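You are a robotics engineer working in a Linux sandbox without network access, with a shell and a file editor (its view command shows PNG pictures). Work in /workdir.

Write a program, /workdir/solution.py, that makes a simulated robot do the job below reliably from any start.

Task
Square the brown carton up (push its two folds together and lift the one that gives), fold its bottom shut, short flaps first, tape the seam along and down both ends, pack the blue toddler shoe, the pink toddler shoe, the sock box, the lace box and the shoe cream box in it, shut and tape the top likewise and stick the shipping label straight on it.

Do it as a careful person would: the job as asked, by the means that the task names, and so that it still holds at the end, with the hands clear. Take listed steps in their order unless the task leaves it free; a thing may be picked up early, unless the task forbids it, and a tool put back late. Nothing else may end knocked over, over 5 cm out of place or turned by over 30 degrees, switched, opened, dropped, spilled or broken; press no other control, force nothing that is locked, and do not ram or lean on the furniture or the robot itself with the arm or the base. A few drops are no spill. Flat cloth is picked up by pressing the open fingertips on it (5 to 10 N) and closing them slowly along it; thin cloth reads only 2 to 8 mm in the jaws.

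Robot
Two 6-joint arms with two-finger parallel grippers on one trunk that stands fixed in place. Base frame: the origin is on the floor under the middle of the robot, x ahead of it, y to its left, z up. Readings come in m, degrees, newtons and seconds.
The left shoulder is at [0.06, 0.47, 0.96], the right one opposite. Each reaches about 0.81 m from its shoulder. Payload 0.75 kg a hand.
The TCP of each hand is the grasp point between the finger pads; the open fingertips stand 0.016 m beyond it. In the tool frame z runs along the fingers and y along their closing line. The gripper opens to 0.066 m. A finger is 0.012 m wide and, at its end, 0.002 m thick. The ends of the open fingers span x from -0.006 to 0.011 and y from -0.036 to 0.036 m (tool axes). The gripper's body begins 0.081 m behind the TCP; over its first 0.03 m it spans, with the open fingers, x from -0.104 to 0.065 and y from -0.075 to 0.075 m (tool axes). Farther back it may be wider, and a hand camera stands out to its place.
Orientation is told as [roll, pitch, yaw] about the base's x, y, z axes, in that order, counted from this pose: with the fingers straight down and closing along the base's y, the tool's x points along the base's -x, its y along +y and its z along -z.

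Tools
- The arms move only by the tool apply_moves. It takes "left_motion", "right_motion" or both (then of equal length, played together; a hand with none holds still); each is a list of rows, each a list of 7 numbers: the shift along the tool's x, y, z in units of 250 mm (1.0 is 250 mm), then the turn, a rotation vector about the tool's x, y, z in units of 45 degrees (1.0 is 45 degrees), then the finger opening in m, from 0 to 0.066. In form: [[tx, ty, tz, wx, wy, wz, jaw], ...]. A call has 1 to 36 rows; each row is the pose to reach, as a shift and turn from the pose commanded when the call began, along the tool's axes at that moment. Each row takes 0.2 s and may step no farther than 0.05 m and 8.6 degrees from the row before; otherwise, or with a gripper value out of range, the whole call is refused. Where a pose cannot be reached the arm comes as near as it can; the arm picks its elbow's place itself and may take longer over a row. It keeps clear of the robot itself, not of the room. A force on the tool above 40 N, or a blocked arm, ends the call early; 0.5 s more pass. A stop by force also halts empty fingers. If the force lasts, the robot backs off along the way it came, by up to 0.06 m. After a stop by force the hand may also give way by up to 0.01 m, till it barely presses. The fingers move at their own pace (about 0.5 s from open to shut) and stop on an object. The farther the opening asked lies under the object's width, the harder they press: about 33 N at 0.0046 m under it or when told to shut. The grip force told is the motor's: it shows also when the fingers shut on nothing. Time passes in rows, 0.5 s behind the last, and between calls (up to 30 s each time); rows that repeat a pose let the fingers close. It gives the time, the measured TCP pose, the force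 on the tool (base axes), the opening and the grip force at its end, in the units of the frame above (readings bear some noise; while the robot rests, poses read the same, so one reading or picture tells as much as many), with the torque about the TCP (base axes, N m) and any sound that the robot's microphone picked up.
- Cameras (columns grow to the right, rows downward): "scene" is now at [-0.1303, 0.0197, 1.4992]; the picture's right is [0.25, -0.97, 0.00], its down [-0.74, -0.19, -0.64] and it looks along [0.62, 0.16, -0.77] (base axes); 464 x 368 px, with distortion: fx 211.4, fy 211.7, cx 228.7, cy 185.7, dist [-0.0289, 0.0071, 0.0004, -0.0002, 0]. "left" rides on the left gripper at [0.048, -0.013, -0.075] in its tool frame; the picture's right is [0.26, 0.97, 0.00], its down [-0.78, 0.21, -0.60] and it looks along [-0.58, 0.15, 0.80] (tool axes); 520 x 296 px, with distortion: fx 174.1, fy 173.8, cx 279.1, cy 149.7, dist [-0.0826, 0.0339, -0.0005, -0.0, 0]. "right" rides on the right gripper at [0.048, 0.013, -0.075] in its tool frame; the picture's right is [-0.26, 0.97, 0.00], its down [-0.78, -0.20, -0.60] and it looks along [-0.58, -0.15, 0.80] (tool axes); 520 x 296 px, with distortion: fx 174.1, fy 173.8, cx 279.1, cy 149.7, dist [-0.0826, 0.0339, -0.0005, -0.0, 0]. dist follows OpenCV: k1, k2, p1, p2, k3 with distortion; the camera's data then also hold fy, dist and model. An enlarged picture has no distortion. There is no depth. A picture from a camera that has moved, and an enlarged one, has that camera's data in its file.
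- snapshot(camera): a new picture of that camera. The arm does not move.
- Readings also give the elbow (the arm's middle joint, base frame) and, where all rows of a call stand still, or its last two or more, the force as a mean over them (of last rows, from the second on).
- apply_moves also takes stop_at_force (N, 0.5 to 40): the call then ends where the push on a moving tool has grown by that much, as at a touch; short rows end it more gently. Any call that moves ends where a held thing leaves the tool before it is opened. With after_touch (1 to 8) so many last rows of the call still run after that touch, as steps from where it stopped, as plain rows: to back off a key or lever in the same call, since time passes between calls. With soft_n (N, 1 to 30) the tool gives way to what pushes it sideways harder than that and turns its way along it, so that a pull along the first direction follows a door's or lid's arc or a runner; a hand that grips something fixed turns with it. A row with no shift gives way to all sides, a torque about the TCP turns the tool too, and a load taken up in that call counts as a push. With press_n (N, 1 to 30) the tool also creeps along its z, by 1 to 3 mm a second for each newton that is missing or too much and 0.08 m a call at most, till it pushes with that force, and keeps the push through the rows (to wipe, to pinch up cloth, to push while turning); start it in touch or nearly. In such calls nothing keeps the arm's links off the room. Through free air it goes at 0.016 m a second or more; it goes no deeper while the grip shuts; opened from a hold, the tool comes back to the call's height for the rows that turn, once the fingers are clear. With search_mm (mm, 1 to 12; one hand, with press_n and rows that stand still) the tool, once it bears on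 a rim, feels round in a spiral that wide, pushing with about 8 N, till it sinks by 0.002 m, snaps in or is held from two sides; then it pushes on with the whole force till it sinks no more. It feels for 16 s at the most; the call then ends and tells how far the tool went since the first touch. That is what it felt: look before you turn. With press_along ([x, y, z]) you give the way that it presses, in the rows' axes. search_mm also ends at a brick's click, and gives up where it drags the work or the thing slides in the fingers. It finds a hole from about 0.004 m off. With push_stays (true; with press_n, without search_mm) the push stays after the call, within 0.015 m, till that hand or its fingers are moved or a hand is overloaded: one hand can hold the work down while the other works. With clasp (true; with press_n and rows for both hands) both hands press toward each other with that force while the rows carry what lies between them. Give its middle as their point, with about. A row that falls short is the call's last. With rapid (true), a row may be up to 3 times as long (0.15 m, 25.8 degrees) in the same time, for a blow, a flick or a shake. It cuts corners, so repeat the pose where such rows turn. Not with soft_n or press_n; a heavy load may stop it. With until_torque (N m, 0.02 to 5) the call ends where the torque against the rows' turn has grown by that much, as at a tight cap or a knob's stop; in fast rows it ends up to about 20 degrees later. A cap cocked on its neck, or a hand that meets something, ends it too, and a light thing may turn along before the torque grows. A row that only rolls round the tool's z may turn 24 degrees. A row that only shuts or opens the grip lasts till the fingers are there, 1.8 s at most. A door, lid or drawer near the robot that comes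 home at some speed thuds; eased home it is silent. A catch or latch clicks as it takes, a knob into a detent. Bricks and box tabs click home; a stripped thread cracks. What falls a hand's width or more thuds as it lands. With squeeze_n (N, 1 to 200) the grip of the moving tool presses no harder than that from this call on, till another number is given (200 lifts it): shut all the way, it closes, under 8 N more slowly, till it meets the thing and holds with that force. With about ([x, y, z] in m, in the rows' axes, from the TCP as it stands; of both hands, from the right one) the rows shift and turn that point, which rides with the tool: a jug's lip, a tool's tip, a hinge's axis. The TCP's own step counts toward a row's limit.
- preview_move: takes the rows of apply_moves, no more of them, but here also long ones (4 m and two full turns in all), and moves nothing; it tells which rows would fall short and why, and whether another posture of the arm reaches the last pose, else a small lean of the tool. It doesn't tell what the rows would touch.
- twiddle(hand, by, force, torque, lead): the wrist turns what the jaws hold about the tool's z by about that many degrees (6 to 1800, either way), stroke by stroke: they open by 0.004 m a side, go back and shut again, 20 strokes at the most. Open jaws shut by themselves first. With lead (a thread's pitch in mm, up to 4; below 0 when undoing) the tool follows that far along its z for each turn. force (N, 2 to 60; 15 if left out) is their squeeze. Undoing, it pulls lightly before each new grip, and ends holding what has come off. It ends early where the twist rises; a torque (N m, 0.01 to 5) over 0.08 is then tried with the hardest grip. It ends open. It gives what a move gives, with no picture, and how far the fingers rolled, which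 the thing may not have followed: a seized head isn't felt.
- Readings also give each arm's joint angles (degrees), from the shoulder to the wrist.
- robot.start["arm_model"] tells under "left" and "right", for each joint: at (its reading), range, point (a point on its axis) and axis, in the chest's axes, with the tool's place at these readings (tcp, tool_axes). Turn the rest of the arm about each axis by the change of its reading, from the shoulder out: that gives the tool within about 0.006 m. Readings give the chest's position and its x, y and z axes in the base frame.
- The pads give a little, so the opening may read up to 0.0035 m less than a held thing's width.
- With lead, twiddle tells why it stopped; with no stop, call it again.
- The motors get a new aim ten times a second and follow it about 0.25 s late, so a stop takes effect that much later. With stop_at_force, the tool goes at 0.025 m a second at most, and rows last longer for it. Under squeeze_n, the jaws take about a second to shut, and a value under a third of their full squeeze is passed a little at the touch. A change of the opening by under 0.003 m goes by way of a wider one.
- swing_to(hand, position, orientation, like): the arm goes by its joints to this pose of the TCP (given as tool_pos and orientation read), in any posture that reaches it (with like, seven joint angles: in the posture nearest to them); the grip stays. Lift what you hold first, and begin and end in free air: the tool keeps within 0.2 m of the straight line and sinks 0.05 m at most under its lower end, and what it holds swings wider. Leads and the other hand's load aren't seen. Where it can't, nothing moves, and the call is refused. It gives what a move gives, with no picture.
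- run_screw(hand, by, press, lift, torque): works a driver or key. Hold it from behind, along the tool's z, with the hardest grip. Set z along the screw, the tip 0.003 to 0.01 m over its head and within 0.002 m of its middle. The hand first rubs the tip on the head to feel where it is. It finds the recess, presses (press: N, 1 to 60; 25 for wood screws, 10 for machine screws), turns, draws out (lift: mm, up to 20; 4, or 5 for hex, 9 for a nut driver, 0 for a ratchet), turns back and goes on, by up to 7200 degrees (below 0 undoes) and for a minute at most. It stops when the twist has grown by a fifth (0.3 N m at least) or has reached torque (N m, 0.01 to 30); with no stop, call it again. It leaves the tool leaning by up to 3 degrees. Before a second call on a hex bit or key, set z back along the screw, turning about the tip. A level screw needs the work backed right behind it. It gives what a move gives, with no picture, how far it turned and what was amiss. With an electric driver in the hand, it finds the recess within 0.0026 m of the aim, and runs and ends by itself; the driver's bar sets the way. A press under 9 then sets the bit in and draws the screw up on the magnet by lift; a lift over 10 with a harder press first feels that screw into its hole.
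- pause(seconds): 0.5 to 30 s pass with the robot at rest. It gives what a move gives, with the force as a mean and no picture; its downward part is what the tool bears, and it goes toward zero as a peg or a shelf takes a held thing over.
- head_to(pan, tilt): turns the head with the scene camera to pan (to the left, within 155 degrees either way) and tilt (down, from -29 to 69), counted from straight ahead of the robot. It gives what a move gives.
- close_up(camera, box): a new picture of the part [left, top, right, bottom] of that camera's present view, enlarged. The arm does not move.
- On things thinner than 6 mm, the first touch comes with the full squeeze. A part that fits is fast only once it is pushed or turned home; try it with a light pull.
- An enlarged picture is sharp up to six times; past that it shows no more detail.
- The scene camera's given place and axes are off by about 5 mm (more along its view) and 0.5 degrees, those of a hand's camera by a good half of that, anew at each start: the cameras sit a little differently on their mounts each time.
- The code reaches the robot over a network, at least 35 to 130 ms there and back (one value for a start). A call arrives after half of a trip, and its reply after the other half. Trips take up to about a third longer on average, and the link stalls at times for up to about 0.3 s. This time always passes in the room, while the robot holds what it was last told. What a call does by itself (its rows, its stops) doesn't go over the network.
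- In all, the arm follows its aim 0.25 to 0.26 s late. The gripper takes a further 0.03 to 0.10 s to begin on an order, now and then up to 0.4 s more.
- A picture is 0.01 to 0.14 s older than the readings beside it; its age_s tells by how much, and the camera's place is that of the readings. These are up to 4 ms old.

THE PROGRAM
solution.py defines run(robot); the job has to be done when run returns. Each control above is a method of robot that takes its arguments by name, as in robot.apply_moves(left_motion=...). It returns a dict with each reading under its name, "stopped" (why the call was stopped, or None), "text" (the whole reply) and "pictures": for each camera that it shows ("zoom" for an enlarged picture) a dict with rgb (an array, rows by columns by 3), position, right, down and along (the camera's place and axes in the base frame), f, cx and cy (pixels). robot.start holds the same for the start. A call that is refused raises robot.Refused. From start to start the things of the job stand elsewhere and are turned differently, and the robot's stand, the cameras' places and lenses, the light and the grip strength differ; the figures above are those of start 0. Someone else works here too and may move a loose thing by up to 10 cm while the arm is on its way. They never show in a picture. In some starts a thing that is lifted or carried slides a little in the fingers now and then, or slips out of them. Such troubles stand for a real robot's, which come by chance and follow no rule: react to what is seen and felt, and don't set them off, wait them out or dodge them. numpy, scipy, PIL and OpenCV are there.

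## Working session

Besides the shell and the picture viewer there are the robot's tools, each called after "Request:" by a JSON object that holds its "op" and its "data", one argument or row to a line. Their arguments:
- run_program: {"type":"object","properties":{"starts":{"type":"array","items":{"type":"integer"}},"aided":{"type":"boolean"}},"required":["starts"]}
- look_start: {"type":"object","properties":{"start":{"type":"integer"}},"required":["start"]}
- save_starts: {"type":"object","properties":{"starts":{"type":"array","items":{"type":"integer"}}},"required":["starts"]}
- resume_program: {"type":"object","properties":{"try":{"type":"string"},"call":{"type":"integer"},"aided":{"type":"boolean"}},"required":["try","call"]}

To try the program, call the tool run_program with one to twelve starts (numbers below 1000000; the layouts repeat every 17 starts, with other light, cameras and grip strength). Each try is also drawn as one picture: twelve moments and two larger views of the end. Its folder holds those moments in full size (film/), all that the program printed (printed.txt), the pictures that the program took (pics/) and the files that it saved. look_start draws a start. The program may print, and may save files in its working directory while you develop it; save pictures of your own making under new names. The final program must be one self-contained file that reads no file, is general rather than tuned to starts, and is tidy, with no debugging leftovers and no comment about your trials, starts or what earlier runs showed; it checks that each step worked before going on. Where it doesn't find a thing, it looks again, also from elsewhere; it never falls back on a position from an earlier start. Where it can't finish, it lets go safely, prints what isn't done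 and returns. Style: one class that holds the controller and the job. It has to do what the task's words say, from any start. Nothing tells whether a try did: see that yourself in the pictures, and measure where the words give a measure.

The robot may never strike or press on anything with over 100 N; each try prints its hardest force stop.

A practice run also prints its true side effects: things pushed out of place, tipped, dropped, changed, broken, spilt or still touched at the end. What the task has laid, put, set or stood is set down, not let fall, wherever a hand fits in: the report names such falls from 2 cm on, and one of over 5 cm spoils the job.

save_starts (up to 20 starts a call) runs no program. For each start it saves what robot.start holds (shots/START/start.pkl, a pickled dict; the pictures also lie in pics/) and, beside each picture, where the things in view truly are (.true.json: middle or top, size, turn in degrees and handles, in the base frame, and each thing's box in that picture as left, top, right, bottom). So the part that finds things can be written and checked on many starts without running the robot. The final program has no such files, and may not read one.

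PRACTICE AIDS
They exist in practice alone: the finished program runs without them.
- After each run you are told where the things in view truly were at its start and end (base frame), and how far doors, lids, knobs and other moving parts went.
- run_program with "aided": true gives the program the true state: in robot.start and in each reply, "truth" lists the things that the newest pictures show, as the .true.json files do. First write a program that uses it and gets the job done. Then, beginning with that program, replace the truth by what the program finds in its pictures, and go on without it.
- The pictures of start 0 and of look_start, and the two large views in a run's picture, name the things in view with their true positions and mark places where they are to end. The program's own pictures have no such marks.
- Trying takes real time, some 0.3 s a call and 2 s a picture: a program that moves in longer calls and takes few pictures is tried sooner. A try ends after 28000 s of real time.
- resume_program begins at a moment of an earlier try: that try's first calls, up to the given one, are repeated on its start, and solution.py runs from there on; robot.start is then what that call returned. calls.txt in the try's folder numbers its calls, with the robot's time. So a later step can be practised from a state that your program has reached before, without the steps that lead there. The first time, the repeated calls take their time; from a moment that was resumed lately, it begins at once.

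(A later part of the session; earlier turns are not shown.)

Request:
{"op": "run_program", "data": {
  "starts": [274,275,279,284,288,278,280,282,283,287,286,276]
}}

```text
start 274: the program ran to its end; ended at 1890 s after 931 calls; force stops 0; side effects: none; picture: runs/129_start274/film.png
truly, at the start (base frame, m): blue toddler shoe middle [0.481, -0.158, 0.781], turned -179.0 degrees; brown carton inside top [0.306, 0.22, 0.828], turned -85.0 degrees; pink toddler shoe middle [0.502, -0.336, 0.781], turned 164.0 degrees; sock box middle [0.312, -0.192, 0.756], turned -102.0 degrees; lace box middle [0.479, -0.24, 0.752], turned -101.0 degrees; shoe cream box middle [0.354, -0.295, 0.757], turned -130.0 degrees; shipping label middle [0.671, 0.3, 0.815], turned -53.0 degrees; brown carton back bottom flap middle [0.272, 0.047, 0.752], turned to 0.0 degrees (shut 90.0, open 0.0); brown carton back wall middle [0.371, 0.055, 0.752], turned to 178.0 degrees (shut 90.0, open 0.0); brown carton front bottom flap middle [0.257, 0.216, 0.742], turned to 0.0 degrees (shut 90.0, open 0.0); brown carton left bottom flap middle [0.257, 0.256, 0.749], turned to 0.0 degrees (shut 90.0, open 0.0); brown carton left wall middle [0.352, 0.265, 0.749], turned to 2.0 degrees (shut 90.0, open 0.0); brown carton back top flap middle [0.469, 0.064, 0.752], turned to 0.0 degrees (shut 90.0, open 0.0); brown carton left top flap middle [0.447, 0.273, 0.749], turned to 0.0 degrees (shut 90.0, open 0.0); brown carton front top flap middle [0.454, 0.233, 0.742], turned to 0.0 degrees (shut 90.0, open 0.0)
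truly, at the end (base frame, m): brown carton middle [0.436, -0.043, 0.797], turned -117.0 degrees; blue toddler shoe middle [0.385, -0.067, 0.788], turned 57.0 degrees; shoe cream box middle [0.449, 0.05, 0.764], turned -22.0 degrees; shipping label middle [0.326, 0.016, 0.855], turned 152.0 degrees
truly, parts that move: brown carton back bottom flap turns from 90 (shut) to 0 (open) degrees: 0 at the start, 0 to 90.3 on the way, 90 at the end; brown carton back wall turns from 90 (shut) to 0 (open) degrees: 178 at the start, 45 to 178 on the way, 90.4 at the end; brown carton front bottom flap turns from 90 (shut) to 0 (open) degrees: 0 at the start, 0 to 90.3 on the way, 90 at the end; brown carton left bottom flap turns from 90 (shut) to 0 (open) degrees: 0 at the start, -6.2 to 103.3 on the way, 89.7 at the end; brown carton left wall turns from 90 (shut) to 0 (open) degrees: 2 at the start, 2 to 135 on the way, 89.6 at the end; brown carton back top flap turns from 90 (shut) to 0 (open) degrees: 0 at the start, -1.2 to 90.3 on the way, 90 at the end; brown carton left top flap turns from 90 (shut) to 0 (open) degrees: 0 at the start, -6.8 to 105.2 on the way, 89.7 at the end; brown carton front top flap turns from 90 (shut) to 0 (open) degrees: 0 at the start, -1.5 to 90.3 on the way, 86.5 at the end
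The carton is packed, taped and labelled. 931

start 275: the program ran to its end; ended at 1616 s after 855 calls; force stops 0; side effects: shoe cream box was let fall 2 cm into its place; picture: runs/129_start275/film.png
truly, at the start (base frame, m): blue toddler shoe middle [0.499, -0.211, 0.781], turned 2.0 degrees; brown carton inside top [0.295, 0.211, 0.828], turned -85.0 degrees; pink toddler shoe middle [0.49, -0.3, 0.781], turned 4.0 degrees; sock box middle [0.319, -0.298, 0.756], turned 142.0 degrees; lace box middle [0.56, -0.055, 0.752], turned -84.0 degrees; shoe cream box middle [0.395, -0.426, 0.757], turned 134.0 degrees; shipping label middle [0.7, 0.3, 0.815], turned -104.0 degrees; brown carton back wall middle [0.359, 0.046, 0.752], turned to 178.0 degrees (shut 90.0, open 0.0); brown carton back bottom flap middle [0.261, 0.037, 0.752], turned to 0.0 degrees (shut 90.0, open 0.0); brown carton back top flap middle [0.458, 0.054, 0.752], turned to 0.0 degrees (shut 90.0, open 0.0); brown carton front bottom flap middle [0.246, 0.206, 0.742], turned to 0.0 degrees (shut 90.0, open 0.0); brown carton left bottom flap middle [0.246, 0.247, 0.749], turned to 0.0 degrees (shut 90.0, open 0.0); brown carton left wall middle [0.341, 0.255, 0.749], turned to 2.0 degrees (shut 90.0, open 0.0); brown carton front top flap middle [0.443, 0.224, 0.742], turned to 0.0 degrees (shut 90.0, open 0.0); brown carton left top flap middle [0.435, 0.263, 0.749], turned to 0.0 degrees (shut 90.0, open 0.0)
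truly, at the end (base frame, m): brown carton middle [0.444, -0.053, 0.797], turned -115.0 degrees; blue toddler shoe middle [0.394, -0.08, 0.788], turned 60.0 degrees; shoe cream box middle [0.459, 0.035, 0.764], turned 156.0 degrees; shipping label middle [0.319, 0.006, 0.855], turned 157.0 degrees
truly, parts that move: brown carton back wall turns from 90 (shut) to 0 (open) degrees: 178 at the start, 45 to 178 on the way, 90.2 at the end; brown carton back bottom flap turns from 90 (shut) to 0 (open) degrees: 0 at the start, 0 to 90.3 on the way, 90 at the end; brown carton back top flap turns from 90 (shut) to 0 (open) degrees: 0 at the start, -1.5 to 90.3 on the way, 89.9 at the end; brown carton front bottom flap turns from 90 (shut) to 0 (open) degrees: 0 at the start, 0 to 90.3 on the way, 90 at the end; brown carton left bottom flap turns from 90 (shut) to 0 (open) degrees: 0 at the start, -6.6 to 103.5 on the way, 89.7 at the end; brown carton left wall turns from 90 (shut) to 0 (open) degrees: 2 at the start, 2 to 135 on the way, 89.8 at the end; brown carton front top flap turns from 90 (shut) to 0 (open) degrees: 0 at the start, -3.3 to 90.3 on the way, 87 at the end; brown carton left top flap turns from 90 (shut) to 0 (open) degrees: 0 at the start, -6.6 to 109.1 on the way, 89.7 at the end
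The carton is packed, taped and labelled. 855

start 279: the program ran to its end; ended at 1767 s after 874 calls; force stops 1, the hardest at 41 N; side effects: none; picture: runs/129_start279/film.png
truly, at the start (base frame, m): blue toddler shoe middle [0.529, -0.206, 0.781], turned 62.0 degrees; brown carton inside top [0.308, 0.236, 0.828], turned -79.0 degrees; pink toddler shoe middle [0.386, -0.258, 0.781], turned 82.0 degrees; sock box middle [0.285, -0.205, 0.756], turned -87.0 degrees; lace box middle [0.354, -0.109, 0.752], turned -67.0 degrees; shoe cream box middle [0.264, -0.334, 0.757], turned -14.0 degrees; shipping label middle [0.653, 0.347, 0.815], turned -121.0 degrees; brown carton back bottom flap middle [0.293, 0.06, 0.752], turned to 0.0 degrees (shut 90.0, open 0.0); brown carton back wall middle [0.39, 0.08, 0.752], turned to 178.0 degrees (shut 90.0, open 0.0); brown carton back top flap middle [0.486, 0.099, 0.752], turned to 0.0 degrees (shut 90.0, open 0.0); brown carton left wall middle [0.348, 0.286, 0.749], turned to 2.0 degrees (shut 90.0, open 0.0); brown carton left bottom flap middle [0.255, 0.267, 0.749], turned to 0.0 degrees (shut 90.0, open 0.0); brown carton front bottom flap middle [0.259, 0.227, 0.742], turned to 0.0 degrees (shut 90.0, open 0.0); brown carton left top flap middle [0.441, 0.304, 0.749], turned to 0.0 degrees (shut 90.0, open 0.0); brown carton front top flap middle [0.453, 0.266, 0.742], turned to 0.0 degrees (shut 90.0, open 0.0); carton leaflet middle [0.713, -0.015, 0.873], turned -88.0 degrees
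truly, at the end (base frame, m): brown carton middle [0.433, -0.042, 0.797], turned -119.0 degrees; shipping label middle [0.325, 0.023, 0.855], turned 151.0 degrees
truly, parts that move: brown carton back bottom flap turns from 90 (shut) to 0 (open) degrees: 0 at the start, -1.3 to 90.3 on the way, 90 at the end; brown carton back wall turns from 90 (shut) to 0 (open) degrees: 178 at the start, 45 to 178 on the way, 88.7 at the end; brown carton back top flap turns from 90 (shut) to 0 (open) degrees: 0 at the start, 0 to 90.3 on the way, 90.2 at the end; brown carton left wall turns from 90 (shut) to 0 (open) degrees: 2 at the start, 2 to 135 on the way, 91.3 at the end; brown carton left bottom flap turns from 90 (shut) to 0 (open) degrees: 0 at the start, -5.5 to 114 on the way, 89.7 at the end; brown carton front bottom flap turns from 90 (shut) to 0 (open) degrees: 0 at the start, -0.9 to 90.3 on the way, 90 at the end; brown carton left top flap turns from 90 (shut) to 0 (open) degrees: 0 at the start, -5.9 to 110 on the way, 89.9 at the end; brown carton front top flap turns from 90 (shut) to 0 (open) degrees: 0 at the start, -1.5 to 90.3 on the way, 90.1 at the end
The carton is packed, taped and labelled. 874

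start 284: the program ran to its end; ended at 1038 s after 615 calls; force stops 0; side effects: pk gun is still touched; picture: runs/129_start284/film.png
truly, at the start (base frame, m): blue toddler shoe middle [0.465, -0.113, 0.781], turned -20.0 degrees; brown carton inside top [0.474, 0.224, 0.828], turned -96.0 degrees; pink toddler shoe middle [0.575, -0.229, 0.781], turned -9.0 degrees; sock box middle [0.344, -0.234, 0.756], turned -98.0 degrees; lace box middle [0.505, -0.342, 0.752], turned -143.0 degrees; shoe cream box middle [0.369, -0.321, 0.757], turned -152.0 degrees; shipping label middle [0.759, 0.303, 0.815], turned -58.0 degrees; brown carton front bottom flap middle [0.425, 0.229, 0.742], turned to 0.0 degrees (shut 90.0, open 0.0); brown carton back bottom flap middle [0.409, 0.06, 0.752], turned to 0.0 degrees (shut 90.0, open 0.0); brown carton left bottom flap middle [0.433, 0.268, 0.749], turned to 0.0 degrees (shut 90.0, open 0.0); brown carton back wall middle [0.507, 0.05, 0.752], turned to 178.0 degrees (shut 90.0, open 0.0); brown carton left wall middle [0.528, 0.259, 0.749], turned to 2.0 degrees (shut 90.0, open 0.0)
truly, at the end (base frame, m): brown carton middle [0.284, 0.153, 0.881], turned -133.0 degrees; blue toddler shoe middle [0.501, -0.398, 0.781], turned 6.0 degrees; pink toddler shoe middle [0.536, -0.274, 0.781], turned 4.0 degrees; sock box middle [0.304, -0.27, 0.756], turned -14.0 degrees; lace box middle [0.299, -0.377, 0.752], turned -158.0 degrees; shoe cream box middle [0.373, -0.321, 0.757], turned -156.0 degrees; shipping label middle [0.759, 0.303, 0.815], turned -58.0 degrees; red tape gun middle [0.414, 0.28, 1.135], turned -124.0 degrees; brown carton left bottom flap middle [0.403, 0.155, 0.935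], turned to 87.9 degrees (shut 90.0, open 0.0); brown carton front bottom flap middle [0.308, 0.13, 0.964], turned to 51.2 degrees (shut 90.0, open 0.0); brown carton back bottom flap middle [0.384, 0.057, 0.963], turned to 52.7 degrees (shut 90.0, open 0.0); brown carton right bottom flap middle [0.29, 0.032, 0.935], turned to 88.0 degrees (shut 90.0, open 0.0); brown carton back wall middle [0.409, 0.033, 0.881], turned to 90.7 degrees (shut 90.0, open 0.0)
truly, parts that move: brown carton front bottom flap turns from 90 (shut) to 0 (open) degrees: 0 at the start, 0 to 90.3 on the way, 51.2 at the end; brown carton back bottom flap turns from 90 (shut) to 0 (open) degrees: 0 at the start, -0.1 to 90.3 on the way, 52.7 at the end; brown carton left bottom flap turns from 90 (shut) to 0 (open) degrees: 0 at the start, -5.5 to 107.6 on the way, 87.9 at the end; brown carton back wall turns from 90 (shut) to 0 (open) degrees: 178 at the start, 45 to 178 on the way, 90.7 at the end; brown carton left wall turns from 90 (shut) to 0 (open) degrees: 2 at the start, 2 to 135 on the way, 89.3 at the end; brown carton left top flap turns from 90 (shut) to 0 (open) degrees: 0 at the start, 0 to 0 on the way, 0 at the end; brown carton front top flap turns from 90 (shut) to 0 (open) degrees: 0 at the start, 0 to 3.2 on the way, 3.2 at the end; brown carton back top flap turns from 90 (shut) to 0 (open) degrees: 0 at the start, -1.2 to 2.2 on the way, 0.2 at the end
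Not done: shut and tape its bottom, turn it upright, set it  615

start 288: the program ran to its end; ended at 2050 s after 1021 calls; force stops 0; side effects: none; picture: runs/129_start288/film.png
truly, at the start (base frame, m): blue toddler shoe middle [0.479, -0.134, 0.781], turned 31.0 degrees; brown carton inside top [0.39, 0.285, 0.828], turned -117.0 degrees; pink toddler shoe middle [0.47, -0.314, 0.781], turned 98.0 degrees; sock box middle [0.345, -0.33, 0.756], turned 39.0 degrees; lace box middle [0.291, -0.104, 0.752], turned 92.0 degrees; shoe cream box middle [0.239, -0.252, 0.757], turned -84.0 degrees; shipping label middle [0.709, 0.279, 0.815], turned -81.0 degrees; brown carton right top flap middle [0.425, 0.033, 0.745], turned to -0.0 degrees (shut 90.0, open 0.0); brown carton right wall middle [0.34, 0.075, 0.745], turned to 2.0 degrees (shut 90.0, open 0.0); brown carton back top flap middle [0.446, 0.067, 0.752], turned to 0.0 degrees (shut 90.0, open 0.0); brown carton back wall middle [0.358, 0.111, 0.752], turned to 178.0 degrees (shut 90.0, open 0.0); brown carton back bottom flap middle [0.27, 0.156, 0.752], turned to 0.0 degrees (shut 90.0, open 0.0); brown carton front bottom flap middle [0.346, 0.307, 0.742], turned to 0.0 degrees (shut 90.0, open 0.0); brown carton left bottom flap middle [0.367, 0.342, 0.749], turned to 0.0 degrees (shut 90.0, open 0.0); brown carton left wall middle [0.452, 0.299, 0.749], turned to 2.0 degrees (shut 90.0, open 0.0); brown carton front top flap middle [0.522, 0.219, 0.742], turned to 0.0 degrees (shut 90.0, open 0.0)
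truly, at the end (base frame, m): brown carton middle [0.447, 0.058, 0.797], turned -113.0 degrees; shoe cream box middle [0.457, 0.14, 0.764], turned 156.0 degrees; shipping label middle [0.709, 0.279, 0.815], turned -81.0 degrees
truly, parts that move: brown carton right top flap turns from 90 (shut) to 0 (open) degrees: -0 at the start, -4.7 to 104.6 on the way, 87.7 at the end; brown carton right wall turns from 90 (shut) to 0 (open) degrees: 2 at the start, 2 to 135 on the way, 90.3 at the end; brown carton back top flap turns from 90 (shut) to 0 (open) degrees: 0 at the start, -1.5 to 90.3 on the way, 52.4 at the end; brown carton back wall turns from 90 (shut) to 0 (open) degrees: 178 at the start, 45 to 178 on the way, 89.7 at the end; brown carton back bottom flap turns from 90 (shut) to 0 (open) degrees: 0 at the start, 0 to 90.3 on the way, 90 at the end; brown carton front bottom flap turns from 90 (shut) to 0 (open) degrees: 0 at the start, 0 to 90.3 on the way, 90 at the end; brown carton left bottom flap turns from 90 (shut) to 0 (open) degrees: 0 at the start, -6.6 to 107.1 on the way, 89.7 at the end; brown carton left wall turns from 90 (shut) to 0 (open) degrees: 2 at the start, 2 to 135 on the way, 90.3 at the end
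ERR AssertionError('LATE') ['run:1795', 'attempt:1842', 'att 1021

start 278: the program ran to its end; ended at 1534 s after 795 calls; force stops 0; side effects: none; picture: runs/129_start278/film.png
truly, at the start (base frame, m): blue toddler shoe middle [0.424, -0.117, 0.781], turned -14.0 degrees; brown carton inside top [0.289, 0.258, 0.828], turned -81.0 degrees; pink toddler shoe middle [0.46, -0.252, 0.781], turned -144.0 degrees; sock box middle [0.317, -0.343, 0.756], turned 38.0 degrees; lace box middle [0.28, -0.111, 0.752], turned -105.0 degrees; shoe cream box middle [0.321, -0.211, 0.757], turned 111.0 degrees; shipping label middle [0.694, 0.284, 0.815], turned -53.0 degrees; brown carton back wall middle [0.363, 0.098, 0.752], turned to 178.0 degrees (shut 90.0, open 0.0); brown carton back bottom flap middle [0.266, 0.083, 0.752], turned to 0.0 degrees (shut 90.0, open 0.0); brown carton back top flap middle [0.461, 0.112, 0.752], turned to 0.0 degrees (shut 90.0, open 0.0); brown carton left top flap middle [0.426, 0.32, 0.749], turned to 0.0 degrees (shut 90.0, open 0.0); brown carton left wall middle [0.332, 0.305, 0.749], turned to 2.0 degrees (shut 90.0, open 0.0); brown carton front top flap middle [0.436, 0.28, 0.742], turned to 0.0 degrees (shut 90.0, open 0.0); brown carton left bottom flap middle [0.238, 0.291, 0.749], turned to 0.0 degrees (shut 90.0, open 0.0); brown carton front bottom flap middle [0.24, 0.251, 0.742], turned to 0.0 degrees (shut 90.0, open 0.0); carton leaflet middle [0.693, -0.14, 0.873], turned -84.0 degrees
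truly, at the end (base frame, m): brown carton middle [0.435, -0.04, 0.797], turned -118.0 degrees; shipping label middle [0.323, 0.024, 0.855], turned 151.0 degrees
truly, parts that move: brown carton back wall turns from 90 (shut) to 0 (open) degrees: 178 at the start, 45 to 178 on the way, 90.2 at the end; brown carton back bottom flap turns from 90 (shut) to 0 (open) degrees: 0 at the start, 0 to 90.3 on the way, 90 at the end; brown carton back top flap turns from 90 (shut) to 0 (open) degrees: 0 at the start, -1 to 90.3 on the way, 90.1 at the end; brown carton left top flap turns from 90 (shut) to 0 (open) degrees: 0 at the start, -6.5 to 103.1 on the way, 89.9 at the end; brown carton left wall turns from 90 (shut) to 0 (open) degrees: 2 at the start, 2 to 135 on the way, 89.8 at the end; brown carton front top flap turns from 90 (shut) to 0 (open) degrees: 0 at the start, -1.5 to 90.3 on the way, 90.1 at the end; brown carton left bottom flap turns from 90 (shut) to 0 (open) degrees: 0 at the start, -6.4 to 104 on the way, 89.7 at the end; brown carton front bottom flap turns from 90 (shut) to 0 (open) degrees: 0 at the start, 0 to 90.3 on the way, 90 at the end
The carton is packed, taped and labelled. 795

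start 280: the program ran to its end; ended at 1609 s after 813 calls; force stops 0; side effects: none; picture: runs/129_start280/film.png
truly, at the start (base frame, m): blue toddler shoe middle [0.275, -0.291, 0.781], turned 180.0 degrees; brown carton inside top [0.421, 0.277, 0.828], turned -100.0 degrees; pink toddler shoe middle [0.538, -0.223, 0.781], turned -116.0 degrees; sock box middle [0.354, -0.202, 0.756], turned 101.0 degrees; lace box middle [0.338, -0.096, 0.752], turned -157.0 degrees; shoe cream box middle [0.44, -0.072, 0.757], turned 133.0 degrees; shipping label middle [0.697, 0.328, 0.815], turned -101.0 degrees; brown carton back bottom flap middle [0.344, 0.117, 0.752], turned to 0.0 degrees (shut 90.0, open 0.0); brown carton front bottom flap middle [0.372, 0.285, 0.742], turned to 0.0 degrees (shut 90.0, open 0.0); brown carton left bottom flap middle [0.383, 0.324, 0.749], turned to 0.0 degrees (shut 90.0, open 0.0); brown carton back wall middle [0.441, 0.101, 0.752], turned to 178.0 degrees (shut 90.0, open 0.0); brown carton left wall middle [0.476, 0.308, 0.749], turned to 2.0 degrees (shut 90.0, open 0.0); brown carton back top flap middle [0.539, 0.084, 0.752], turned to 0.0 degrees (shut 90.0, open 0.0); brown carton left top flap middle [0.57, 0.292, 0.749], turned to 0.0 degrees (shut 90.0, open 0.0); brown carton front top flap middle [0.567, 0.252, 0.742], turned to 0.0 degrees (shut 90.0, open 0.0)
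truly, at the end (base frame, m): brown carton middle [0.43, -0.044, 0.797], turned -114.0 degrees; blue toddler shoe middle [0.375, -0.068, 0.788], turned 62.0 degrees; shipping label middle [0.317, 0.014, 0.855], turned 157.0 degrees
truly, parts that move: brown carton back bottom flap turns from 90 (shut) to 0 (open) degrees: 0 at the start, 0 to 90.3 on the way, 90 at the end; brown carton front bottom flap turns from 90 (shut) to 0 (open) degrees: 0 at the start, 0 to 90.3 on the way, 90 at the end; brown carton left bottom flap turns from 90 (shut) to 0 (open) degrees: 0 at the start, -6.5 to 110.4 on the way, 89.7 at the end; brown carton back wall turns from 90 (shut) to 0 (open) degrees: 178 at the start, 45 to 178 on the way, 88.7 at the end; brown carton left wall turns from 90 (shut) to 0 (open) degrees: 2 at the start, 2 to 135 on the way, 91.3 at the end; brown carton back top flap turns from 90 (shut) to 0 (open) degrees: 0 at the start, -1.8 to 90.3 on the way, 90 at the end; brown carton left top flap turns from 90 (shut) to 0 (open) degrees: 0 at the start, -5.7 to 110.1 on the way, 89.8 at the end; brown carton front top flap turns from 90 (shut) to 0 (open) degrees: 0 at the start, -1.5 to 90.3 on the way, 87.6 at the end
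The carton is packed, taped and labelled. 813

start 282: the program ran to its end; ended at 1570 s after 815 calls; force stops 0; side effects: none; picture: runs/129_start282/film.png
truly, at the start (base frame, m): blue toddler shoe middle [0.452, -0.119, 0.781], turned 21.0 degrees; brown carton inside top [0.347, 0.264, 0.828], turned -93.0 degrees; pink toddler shoe middle [0.437, -0.246, 0.781], turned 0.0 degrees; sock box middle [0.299, -0.232, 0.756], turned 42.0 degrees; lace box middle [0.403, -0.325, 0.752], turned -112.0 degrees; shoe cream box middle [0.26, -0.357, 0.757], turned 169.0 degrees; shipping label middle [0.585, 0.335, 0.815], turned -90.0 degrees; brown carton back bottom flap middle [0.289, 0.097, 0.752], turned to 0.0 degrees (shut 90.0, open 0.0); brown carton right wall middle [0.385, 0.052, 0.745], turned to 2.0 degrees (shut 90.0, open 0.0); brown carton back wall middle [0.387, 0.092, 0.752], turned to 178.0 degrees (shut 90.0, open 0.0); brown carton right bottom flap middle [0.29, 0.057, 0.745], turned to -0.0 degrees (shut 90.0, open 0.0); brown carton front bottom flap middle [0.298, 0.267, 0.742], turned to 0.0 degrees (shut 90.0, open 0.0); brown carton left bottom flap middle [0.304, 0.307, 0.749], turned to 0.0 degrees (shut 90.0, open 0.0); brown carton back top flap middle [0.486, 0.086, 0.752], turned to 0.0 degrees (shut 90.0, open 0.0); brown carton left wall middle [0.399, 0.301, 0.749], turned to 2.0 degrees (shut 90.0, open 0.0); brown carton front top flap middle [0.496, 0.256, 0.742], turned to 0.0 degrees (shut 90.0, open 0.0)
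truly, at the end (base frame, m): brown carton middle [0.439, -0.033, 0.797], turned -110.0 degrees; blue toddler shoe middle [0.387, -0.062, 0.788], turned 67.0 degrees; shipping label middle [0.317, 0.016, 0.855], turned 158.0 degrees
truly, parts that move: brown carton back bottom flap turns from 90 (shut) to 0 (open) degrees: 0 at the start, 0 to 90.3 on the way, 90 at the end; brown carton right wall turns from 90 (shut) to 0 (open) degrees: 2 at the start, 2 to 135 on the way, 89.8 at the end; brown carton back wall turns from 90 (shut) to 0 (open) degrees: 178 at the start, 45 to 178 on the way, 90.2 at the end; brown carton right bottom flap turns from 90 (shut) to 0 (open) degrees: -0 at the start, -6.9 to 103.7 on the way, 89.7 at the end; brown carton front bottom flap turns from 90 (shut) to 0 (open) degrees: 0 at the start, 0 to 90.3 on the way, 90 at the end; brown carton left bottom flap turns from 90 (shut) to 0 (open) degrees: 0 at the start, -6.2 to 104.8 on the way, 89.7 at the end; brown carton back top flap turns from 90 (shut) to 0 (open) degrees: 0 at the start, -2.6 to 90.3 on the way, 90 at the end; brown carton left wall turns from 90 (shut) to 0 (open) degrees: 2 at the start, 2 to 135 on the way, 89.8 at the end
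The carton is packed, taped and labelled. 815

start 283: the program ran to its end; ended at 1583 s after 829 calls; force stops 0; side effects: blue toddler shoe was let fall 3 cm into its place; picture: runs/129_start283/film.png
truly, at the start (base frame, m): blue toddler shoe middle [0.472, -0.051, 0.781], turned 156.0 degrees; brown carton inside top [0.297, 0.308, 0.828], turned -82.0 degrees; pink toddler shoe middle [0.458, -0.158, 0.781], turned -1.0 degrees; sock box middle [0.281, -0.168, 0.756], turned -48.0 degrees; lace box middle [0.414, -0.248, 0.752], turned -69.0 degrees; shoe cream box middle [0.297, -0.273, 0.757], turned -106.0 degrees; shipping label middle [0.735, 0.325, 0.815], turned -84.0 degrees; brown carton right bottom flap middle [0.28, 0.094, 0.745], turned to -0.0 degrees (shut 90.0, open 0.0); brown carton left top flap middle [0.435, 0.367, 0.749], turned to 0.0 degrees (shut 90.0, open 0.0); brown carton front top flap middle [0.444, 0.327, 0.742], turned to 0.0 degrees (shut 90.0, open 0.0); brown carton back wall middle [0.369, 0.146, 0.752], turned to 178.0 degrees (shut 90.0, open 0.0); brown carton left wall middle [0.341, 0.354, 0.749], turned to 2.0 degrees (shut 90.0, open 0.0); brown carton back bottom flap middle [0.271, 0.133, 0.752], turned to 0.0 degrees (shut 90.0, open 0.0); brown carton back top flap middle [0.467, 0.159, 0.752], turned to 0.0 degrees (shut 90.0, open 0.0); brown carton left bottom flap middle [0.247, 0.341, 0.749], turned to 0.0 degrees (shut 90.0, open 0.0); brown carton front bottom flap middle [0.248, 0.301, 0.742], turned to 0.0 degrees (shut 90.0, open 0.0)
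truly, at the end (base frame, m): brown carton middle [0.446, -0.052, 0.797], turned -121.0 degrees; shipping label middle [0.331, 0.021, 0.855], turned 144.0 degrees
truly, parts that move: brown carton right bottom flap turns from 90 (shut) to 0 (open) degrees: -0 at the start, -6.8 to 107.2 on the way, 89.7 at the end; brown carton left top flap turns from 90 (shut) to 0 (open) degrees: 0 at the start, -7 to 103.8 on the way, 89.8 at the end; brown carton front top flap turns from 90 (shut) to 0 (open) degrees: 0 at the start, -1.5 to 90.3 on the way, 90.1 at the end; brown carton back wall turns from 90 (shut) to 0 (open) degrees: 178 at the start, 45 to 178 on the way, 90.1 at the end; brown carton left wall turns from 90 (shut) to 0 (open) degrees: 2 at the start, 2 to 135 on the way, 89.9 at the end; brown carton back bottom flap turns from 90 (shut) to 0 (open) degrees: 0 at the start, -1.5 to 90.3 on the way, 90 at the end; brown carton back top flap turns from 90 (shut) to 0 (open) degrees: 0 at the start, -1.7 to 90.3 on the way, 90.1 at the end; brown carton left bottom flap turns from 90 (shut) to 0 (open) degrees: 0 at the start, -6.7 to 104.5 on the way, 89.7 at the end
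The carton is packed, taped and labelled. 829

start 287: the program ran to its end; ended at 1761 s after 892 calls; force stops 0; side effects: shoe cream box was let fall 2 cm into its place; picture: runs/129_start287/film.png
truly, at the start (base frame, m): blue toddler shoe middle [0.554, -0.175, 0.781], turned 2.0 degrees; brown carton inside top [0.482, 0.255, 0.828], turned -105.0 degrees; pink toddler shoe middle [0.58, -0.312, 0.781], turned 4.0 degrees; sock box middle [0.397, -0.357, 0.756], turned 109.0 degrees; lace box middle [0.362, -0.151, 0.752], turned 106.0 degrees; shoe cream box middle [0.389, -0.245, 0.757], turned 169.0 degrees; shipping label middle [0.742, 0.297, 0.815], turned -70.0 degrees; brown carton back bottom flap middle [0.39, 0.104, 0.752], turned to 0.0 degrees (shut 90.0, open 0.0); brown carton right bottom flap middle [0.383, 0.064, 0.745], turned to -0.0 degrees (shut 90.0, open 0.0); brown carton right wall middle [0.475, 0.04, 0.745], turned to 2.0 degrees (shut 90.0, open 0.0); brown carton front bottom flap middle [0.434, 0.268, 0.742], turned to 0.0 degrees (shut 90.0, open 0.0); brown carton back wall middle [0.486, 0.078, 0.752], turned to 178.0 degrees (shut 90.0, open 0.0); brown carton left bottom flap middle [0.448, 0.306, 0.749], turned to 0.0 degrees (shut 90.0, open 0.0); brown carton back top flap middle [0.581, 0.053, 0.752], turned to 0.0 degrees (shut 90.0, open 0.0); brown carton left wall middle [0.54, 0.281, 0.749], turned to 2.0 degrees (shut 90.0, open 0.0)
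truly, at the end (base frame, m): brown carton middle [0.439, -0.045, 0.797], turned -114.0 degrees; shipping label middle [0.325, 0.012, 0.855], turned 157.0 degrees
truly, parts that move: brown carton back bottom flap turns from 90 (shut) to 0 (open) degrees: 0 at the start, -0.4 to 90.3 on the way, 90 at the end; brown carton right bottom flap turns from 90 (shut) to 0 (open) degrees: -0 at the start, -6.7 to 107.2 on the way, 89.7 at the end; brown carton right wall turns from 90 (shut) to 0 (open) degrees: 2 at the start, 2 to 135 on the way, 91.3 at the end; brown carton front bottom flap turns from 90 (shut) to 0 (open) degrees: 0 at the start, 0 to 90.3 on the way, 90 at the end; brown carton back wall turns from 90 (shut) to 0 (open) degrees: 178 at the start, 45 to 178 on the way, 88.7 at the end; brown carton left bottom flap turns from 90 (shut) to 0 (open) degrees: 0 at the start, -6.2 to 108 on the way, 89.7 at the end; brown carton back top flap turns from 90 (shut) to 0 (open) degrees: 0 at the start, -0.8 to 90.3 on the way, 90 at the end; brown carton left wall turns from 90 (shut) to 0 (open) degrees: 2 at the start, 2 to 135 on the way, 91.3 at the end
The carton is packed, taped and labelled. 892

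start 286: the program ran to its end; ended at 1561 s after 773 calls; force stops 0; side effects: none; picture: runs/129_start286/film.png
truly, at the start (base frame, m): blue toddler shoe middle [0.444, -0.457, 0.781], turned 1.0 degrees; brown carton inside top [0.405, 0.13, 0.828], turned -90.0 degrees; pink toddler shoe middle [0.594, -0.331, 0.781], turned -108.0 degrees; sock box middle [0.459, -0.301, 0.756], turned 68.0 degrees; lace box middle [0.327, -0.352, 0.752], turned -81.0 degrees; shoe cream box middle [0.485, -0.392, 0.757], turned -89.0 degrees; shipping label middle [0.685, 0.235, 0.815], turned -90.0 degrees; brown carton front bottom flap middle [0.356, 0.13, 0.742], turned to 0.0 degrees (shut 90.0, open 0.0); brown carton left bottom flap middle [0.36, 0.17, 0.749], turned to 0.0 degrees (shut 90.0, open 0.0); brown carton back bottom flap middle [0.356, -0.04, 0.752], turned to 0.0 degrees (shut 90.0, open 0.0); brown carton left wall middle [0.455, 0.17, 0.749], turned to 2.0 degrees (shut 90.0, open 0.0); brown carton back wall middle [0.455, -0.04, 0.752], turned to 178.0 degrees (shut 90.0, open 0.0); brown carton left top flap middle [0.55, 0.17, 0.749], turned to 0.0 degrees (shut 90.0, open 0.0); brown carton front top flap middle [0.554, 0.13, 0.742], turned to 0.0 degrees (shut 90.0, open 0.0); brown carton back top flap middle [0.554, -0.04, 0.752], turned to 0.0 degrees (shut 90.0, open 0.0); red tape gun middle [0.474, 0.409, 0.769], turned 10.0 degrees
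truly, at the end (base frame, m): brown carton middle [0.444, -0.048, 0.797], turned -115.0 degrees; shipping label middle [0.324, 0.008, 0.855], turned 152.0 degrees
truly, parts that move: brown carton front bottom flap turns from 90 (shut) to 0 (open) degrees: 0 at the start, -1.5 to 90.3 on the way, 90 at the end; brown carton left bottom flap turns from 90 (shut) to 0 (open) degrees: 0 at the start, -6.3 to 103.3 on the way, 89.7 at the end; brown carton back bottom flap turns from 90 (shut) to 0 (open) degrees: 0 at the start, -1.2 to 90.3 on the way, 90 at the end; brown carton left wall turns from 90 (shut) to 0 (open) degrees: 2 at the start, 2 to 135 on the way, 89.8 at the end; brown carton back wall turns from 90 (shut) to 0 (open) degrees: 178 at the start, 45 to 178 on the way, 90.2 at the end; brown carton left top flap turns from 90 (shut) to 0 (open) degrees: 0 at the start, -6.7 to 103.4 on the way, 89.8 at the end; brown carton front top flap turns from 90 (shut) to 0 (open) degrees: 0 at the start, -1.4 to 90.3 on the way, 90.1 at the end; brown carton back top flap turns from 90 (shut) to 0 (open) degrees: 0 at the start, -2.9 to 90.3 on the way, 90.1 at the end
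The carton is packed, taped and labelled. 773

start 276: the program ran to its end; ended at 1718 s after 844 calls; force stops 0; side effects: shoe cream box was let fall 2 cm into its place; picture: runs/129_start276/film.png
truly, at the start (base frame, m): blue toddler shoe middle [0.416, -0.082, 0.781], turned -149.0 degrees; brown carton inside top [0.324, 0.288, 0.828], turned -113.0 degrees; pink toddler shoe middle [0.489, -0.31, 0.781], turned -71.0 degrees; sock box middle [0.259, -0.183, 0.756], turned -18.0 degrees; lace box middle [0.389, -0.217, 0.752], turned -165.0 degrees; shoe cream box middle [0.235, -0.375, 0.757], turned -68.0 degrees; shipping label middle [0.583, 0.336, 0.815], turned -102.0 degrees; brown carton back top flap middle [0.393, 0.073, 0.752], turned to 0.0 degrees (shut 90.0, open 0.0); brown carton back wall middle [0.303, 0.112, 0.752], turned to 178.0 degrees (shut 90.0, open 0.0); brown carton back bottom flap middle [0.212, 0.151, 0.752], turned to 0.0 degrees (shut 90.0, open 0.0); brown carton front bottom flap middle [0.279, 0.307, 0.742], turned to 0.0 degrees (shut 90.0, open 0.0); brown carton left wall middle [0.386, 0.305, 0.749], turned to 2.0 degrees (shut 90.0, open 0.0); brown carton left bottom flap middle [0.298, 0.342, 0.749], turned to 0.0 degrees (shut 90.0, open 0.0); brown carton front top flap middle [0.461, 0.229, 0.742], turned to 0.0 degrees (shut 90.0, open 0.0); brown carton left top flap middle [0.473, 0.267, 0.749], turned to 0.0 degrees (shut 90.0, open 0.0); carton leaflet middle [0.736, -0.038, 0.873], turned -88.0 degrees
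truly, at the end (base frame, m): brown carton middle [0.435, -0.047, 0.797], turned -115.0 degrees; shipping label middle [0.321, 0.01, 0.855], turned 154.0 degrees
truly, parts that move: brown carton back top flap turns from 90 (shut) to 0 (open) degrees: 0 at the start, -0.9 to 90.3 on the way, 90.1 at the end; brown carton back wall turns from 90 (shut) to 0 (open) degrees: 178 at the start, 45 to 178 on the way, 88.8 at the end; brown carton back bottom flap turns from 90 (shut) to 0 (open) degrees: 0 at the start, 0 to 90.3 on the way, 90 at the end; brown carton front bottom flap turns from 90 (shut) to 0 (open) degrees: 0 at the start, 0 to 90.3 on the way, 90 at the end; brown carton left wall turns from 90 (shut) to 0 (open) degrees: 2 at the start, 2 to 135 on the way, 91.2 at the end; brown carton left bottom flap turns from 90 (shut) to 0 (open) degrees: 0 at the start, -5.9 to 108.5 on the way, 89.7 at the end; brown carton front top flap turns from 90 (shut) to 0 (open) degrees: 0 at the start, -1.4 to 90.3 on the way, 90.1 at the end; brown carton left top flap turns from 90 (shut) to 0 (open) degrees: 0 at the start, -6 to 111.6 on the way, 89.9 at the end
The carton is packed, taped and labelled. 844
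```

```bash
cd /workdir; for r in runs/129_*; do echo $r $(grep -c seek $r/log.txt) $(grep -o "push [0-9.]*" $r/log.txt | tr '\n' ' '); grep -E "Could not|STOP" $r/log.txt | cut -c1-170; done; ./lg 129_start284 28 | cut -c1-200; ./lg 129_start288 32 | cut -c1-200
```

```text
runs/129_start274 4 push 9.5 push 10.5 push 11.5 push 11.5 push 11.5 push 11.5 push 8.5 push 10.5
Could not shut and tape its bottom: the tape does not stick
STOP 694 stopped in row 8 (right hand): the held thing left the tool; the commanded pose is now the
Could not pack the shoe cream box: stopped in row 8 (right hand): the held thing left the tool; the commanded pose is now the measured one
runs/129_start275 0 push 8.5 push 10.5
STOP 480 stopped in row 9 (right hand): the held thing left the tool; the commanded pose is now the
Could not pack the blue shoe: stopped in row 9 (right hand): the held thing left the tool; the commanded pose is now the measured one
Could not pack the sock box: the sock box is not in the fingers
runs/129_start276 2 push 7.5 push 9.5
runs/129_start278 0 push 8.5 push 7.5
runs/129_start279 0 push 8.5 push 8.5
STOP 701 stopped in row 10 (right hand): the force on the tool passed its limit at 41 N (the readin
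Could not shut and tape its top: stopped in row 10 (right hand): the force on the tool passed its limit at 41 N (the readings are from after the stop); the commanded pose
runs/129_start280 4 push 11.5 push 11.5
runs/129_start282 2 push 7.5 push 10.5
STOP 189 stopped in row 9 (right hand): the held thing left the tool; the commanded pose is now the
Could not make room on the bench: stopped in row 9 (right hand): the held thing left the tool; the commanded pose is now the measured one
runs/129_start283 1 push 7.5 push 7.5
runs/129_start284 0 push 11.5 push 11.5 push 11.5 push 11.5 push 11.5 push 11.5
Could not shut and tape its bottom: the tape does not stick
Could not shut and tape its bottom: the left arm cannot follow its way
Could not shut and tape its bottom: the left arm cannot follow its way
Could not shut and tape its bottom: the left arm cannot follow its way
Could not shut and tape its bottom: the left arm cannot follow its way
Could not shut and tape its bottom: the left arm cannot follow its way
runs/129_start286 1 push 7.5 push 7.5
runs/129_start287 1 push 7.5 push 9.5 push 9.5 push 10.5
Could not shut and tape its bottom: the tape has parted
runs/129_start288 17 push 9.5 push 9.5 push 10.5 push 9.5 push 10.5 push 9.5
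Could not shut and tape its bottom: the tape has left the seam
Could not shut and tape its bottom: the tape has left the seam
Could not shut and tape its top: the tape has left the seam
Could not shut and tape its top: the tape has left the seam
Could not shut and tape its top: the tape has left the seam
129_start284
[422] level L e[2 4 3] F[-5 -1 18] w63 R e[2 -0 -1] F[8 3 2] w0
[423] long L e[3 4 3] F[-1 -1 19] w63 R e[-7 0 7] F[-1 6 19] w0
[425] out L e[1 -0 -3] F[-2 -1 -2] w66 R e[-6 -0 8] F[-0 3 20] w0
[430] level L e[-1 1 -4] F[-6 -0 0] w0 R e[-2 1 8] F[1 2 20] w0
[431] long L e[3 0 10] F[0 1 23] w0 R e[-3 1 8] F[-0 1 20] w0
[433] held L e[0 -1 1] F[0 -1 -3] w0 R e[-1 -0 9] F[0 0 19] w66
 glance [2 1] 0 [0.81 0.04]
 glance [-1 1] 0 [0.85 0.04]
[481] push 11.5
[487] push 11.5
[493] push 11.5
[507] push 11.5
[513] push 11.5
[519] push 11.5
!! 522 heard rip, snap
[523] FAIL ['seal:1649', 'lay_strip:1617']
Could not shut and tape its bottom: the tape does not stick
r [539] FAIL ['seal:1645', 'lay_gun_down:1533', 'move:630']
Could not shut and tape its bottom: the left arm cannot follow its way
[555] FAIL ['seal:1645', 'lay_gun_down:1533', 'move:630']
Could not shut and tape its bottom: the left arm cannot follow its way
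[571] FAIL ['seal:1645', 'lay_gun_down:1533', 'move:630']
Could not shut and tape its bottom: the left arm cannot follow its way
[587] FAIL ['seal:1645', 'lay_gun_down:1533', 'move:630']
Could not shut and tape its bottom: the left arm cannot follow its way
[603] FAIL ['seal:1645', 'lay_gun_down:1533', 'move:630']
Could not shut and tape its bottom: the left arm cannot follow its way
Not done: shut and tape its bottom, turn it upright, set it ready for packing, pack the blue shoe, pack the pink shoe, pack the sock box, pack the lace box, pack the shoe cream box, set the carton rea
129_start288
r r [854] push 9.5
[857] seek -0.005 L e[-14 -14 -19] F[4 -13 -5] w26
!! 860 heard snap
[860] seek -0.015 L e[-3 -0 -8] F[2 -7 4] w23
[863] seek 0.006 L e[-4 -1 -8] F[3 -7 4] w23
[866] FAIL ['seal:1649', 'lay_strip:1617', 'press_on:1609']
Could not shut and tape its top: the tape has left the seam
[889] level L e[1 2 -1] F[-3 -0 1] w0 R e[-21 -0 -7] F[-2 -4 1] w0
[890] long L e[3 1 6] F[0 -1 21] w0 R e[-8 2 8] F[1 7 19] w0
[892] held L e[0 1 1] F[4 -0 -0] w0 R e[1 -1 11] F[2 4 22] w66
 glance [-3 -3] 3 [0.83 0.04]
r !! 922 heard snap, rip
r r [924] push 10.5
[927] seek -0.005 L e[-14 -17 -19] F[3 -14 -4] w25
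!! 930 heard snap
[930] seek -0.015 L e[-3 -3 -4] F[3 -7 5] w22
[933] seek 0.006 L e[-3 -3 -3] F[2 -7 5] w22
[936] FAIL ['seal:1649', 'lay_strip:1617', 'press_on:1609']
Could not shut and tape its top: the tape has left the seam
[959] level L e[-0 0 -1] F[-4 -1 1] w0 R e[-21 1 -2] F[-0 1 0] w0
[960] long L e[2 1 7] F[-1 -0 21] w0 R e[-8 2 8] F[2 6 16] w0
[962] held L e[-2 -1 3] F[4 -1 1] w0 R e[0 1 12] F[-0 -2 21] w66
 glance [-3 -3] 3 [0.84 0.04]
r !! 991 heard snap, rip
r r [993] push 9.5
[996] seek -0.005 L e[-2 -1 -7] F[2 -6 4] w23
[999] seek -0.015 L e[-3 -0 -10] F[3 -6 2] w23
[1002] seek 0.006 L e[-4 -3 -7] F[3 -6 5] w23
!! 1005 heard snap
[1005] FAIL ['seal:1649', 'lay_strip:1617', 'press_on:1609']
Could not shut and tape its top: the tape has left the seam
ERR AssertionError('LATE') ['run:1795', 'attempt:1842', 'attempt:1786', 'm:1839']
```

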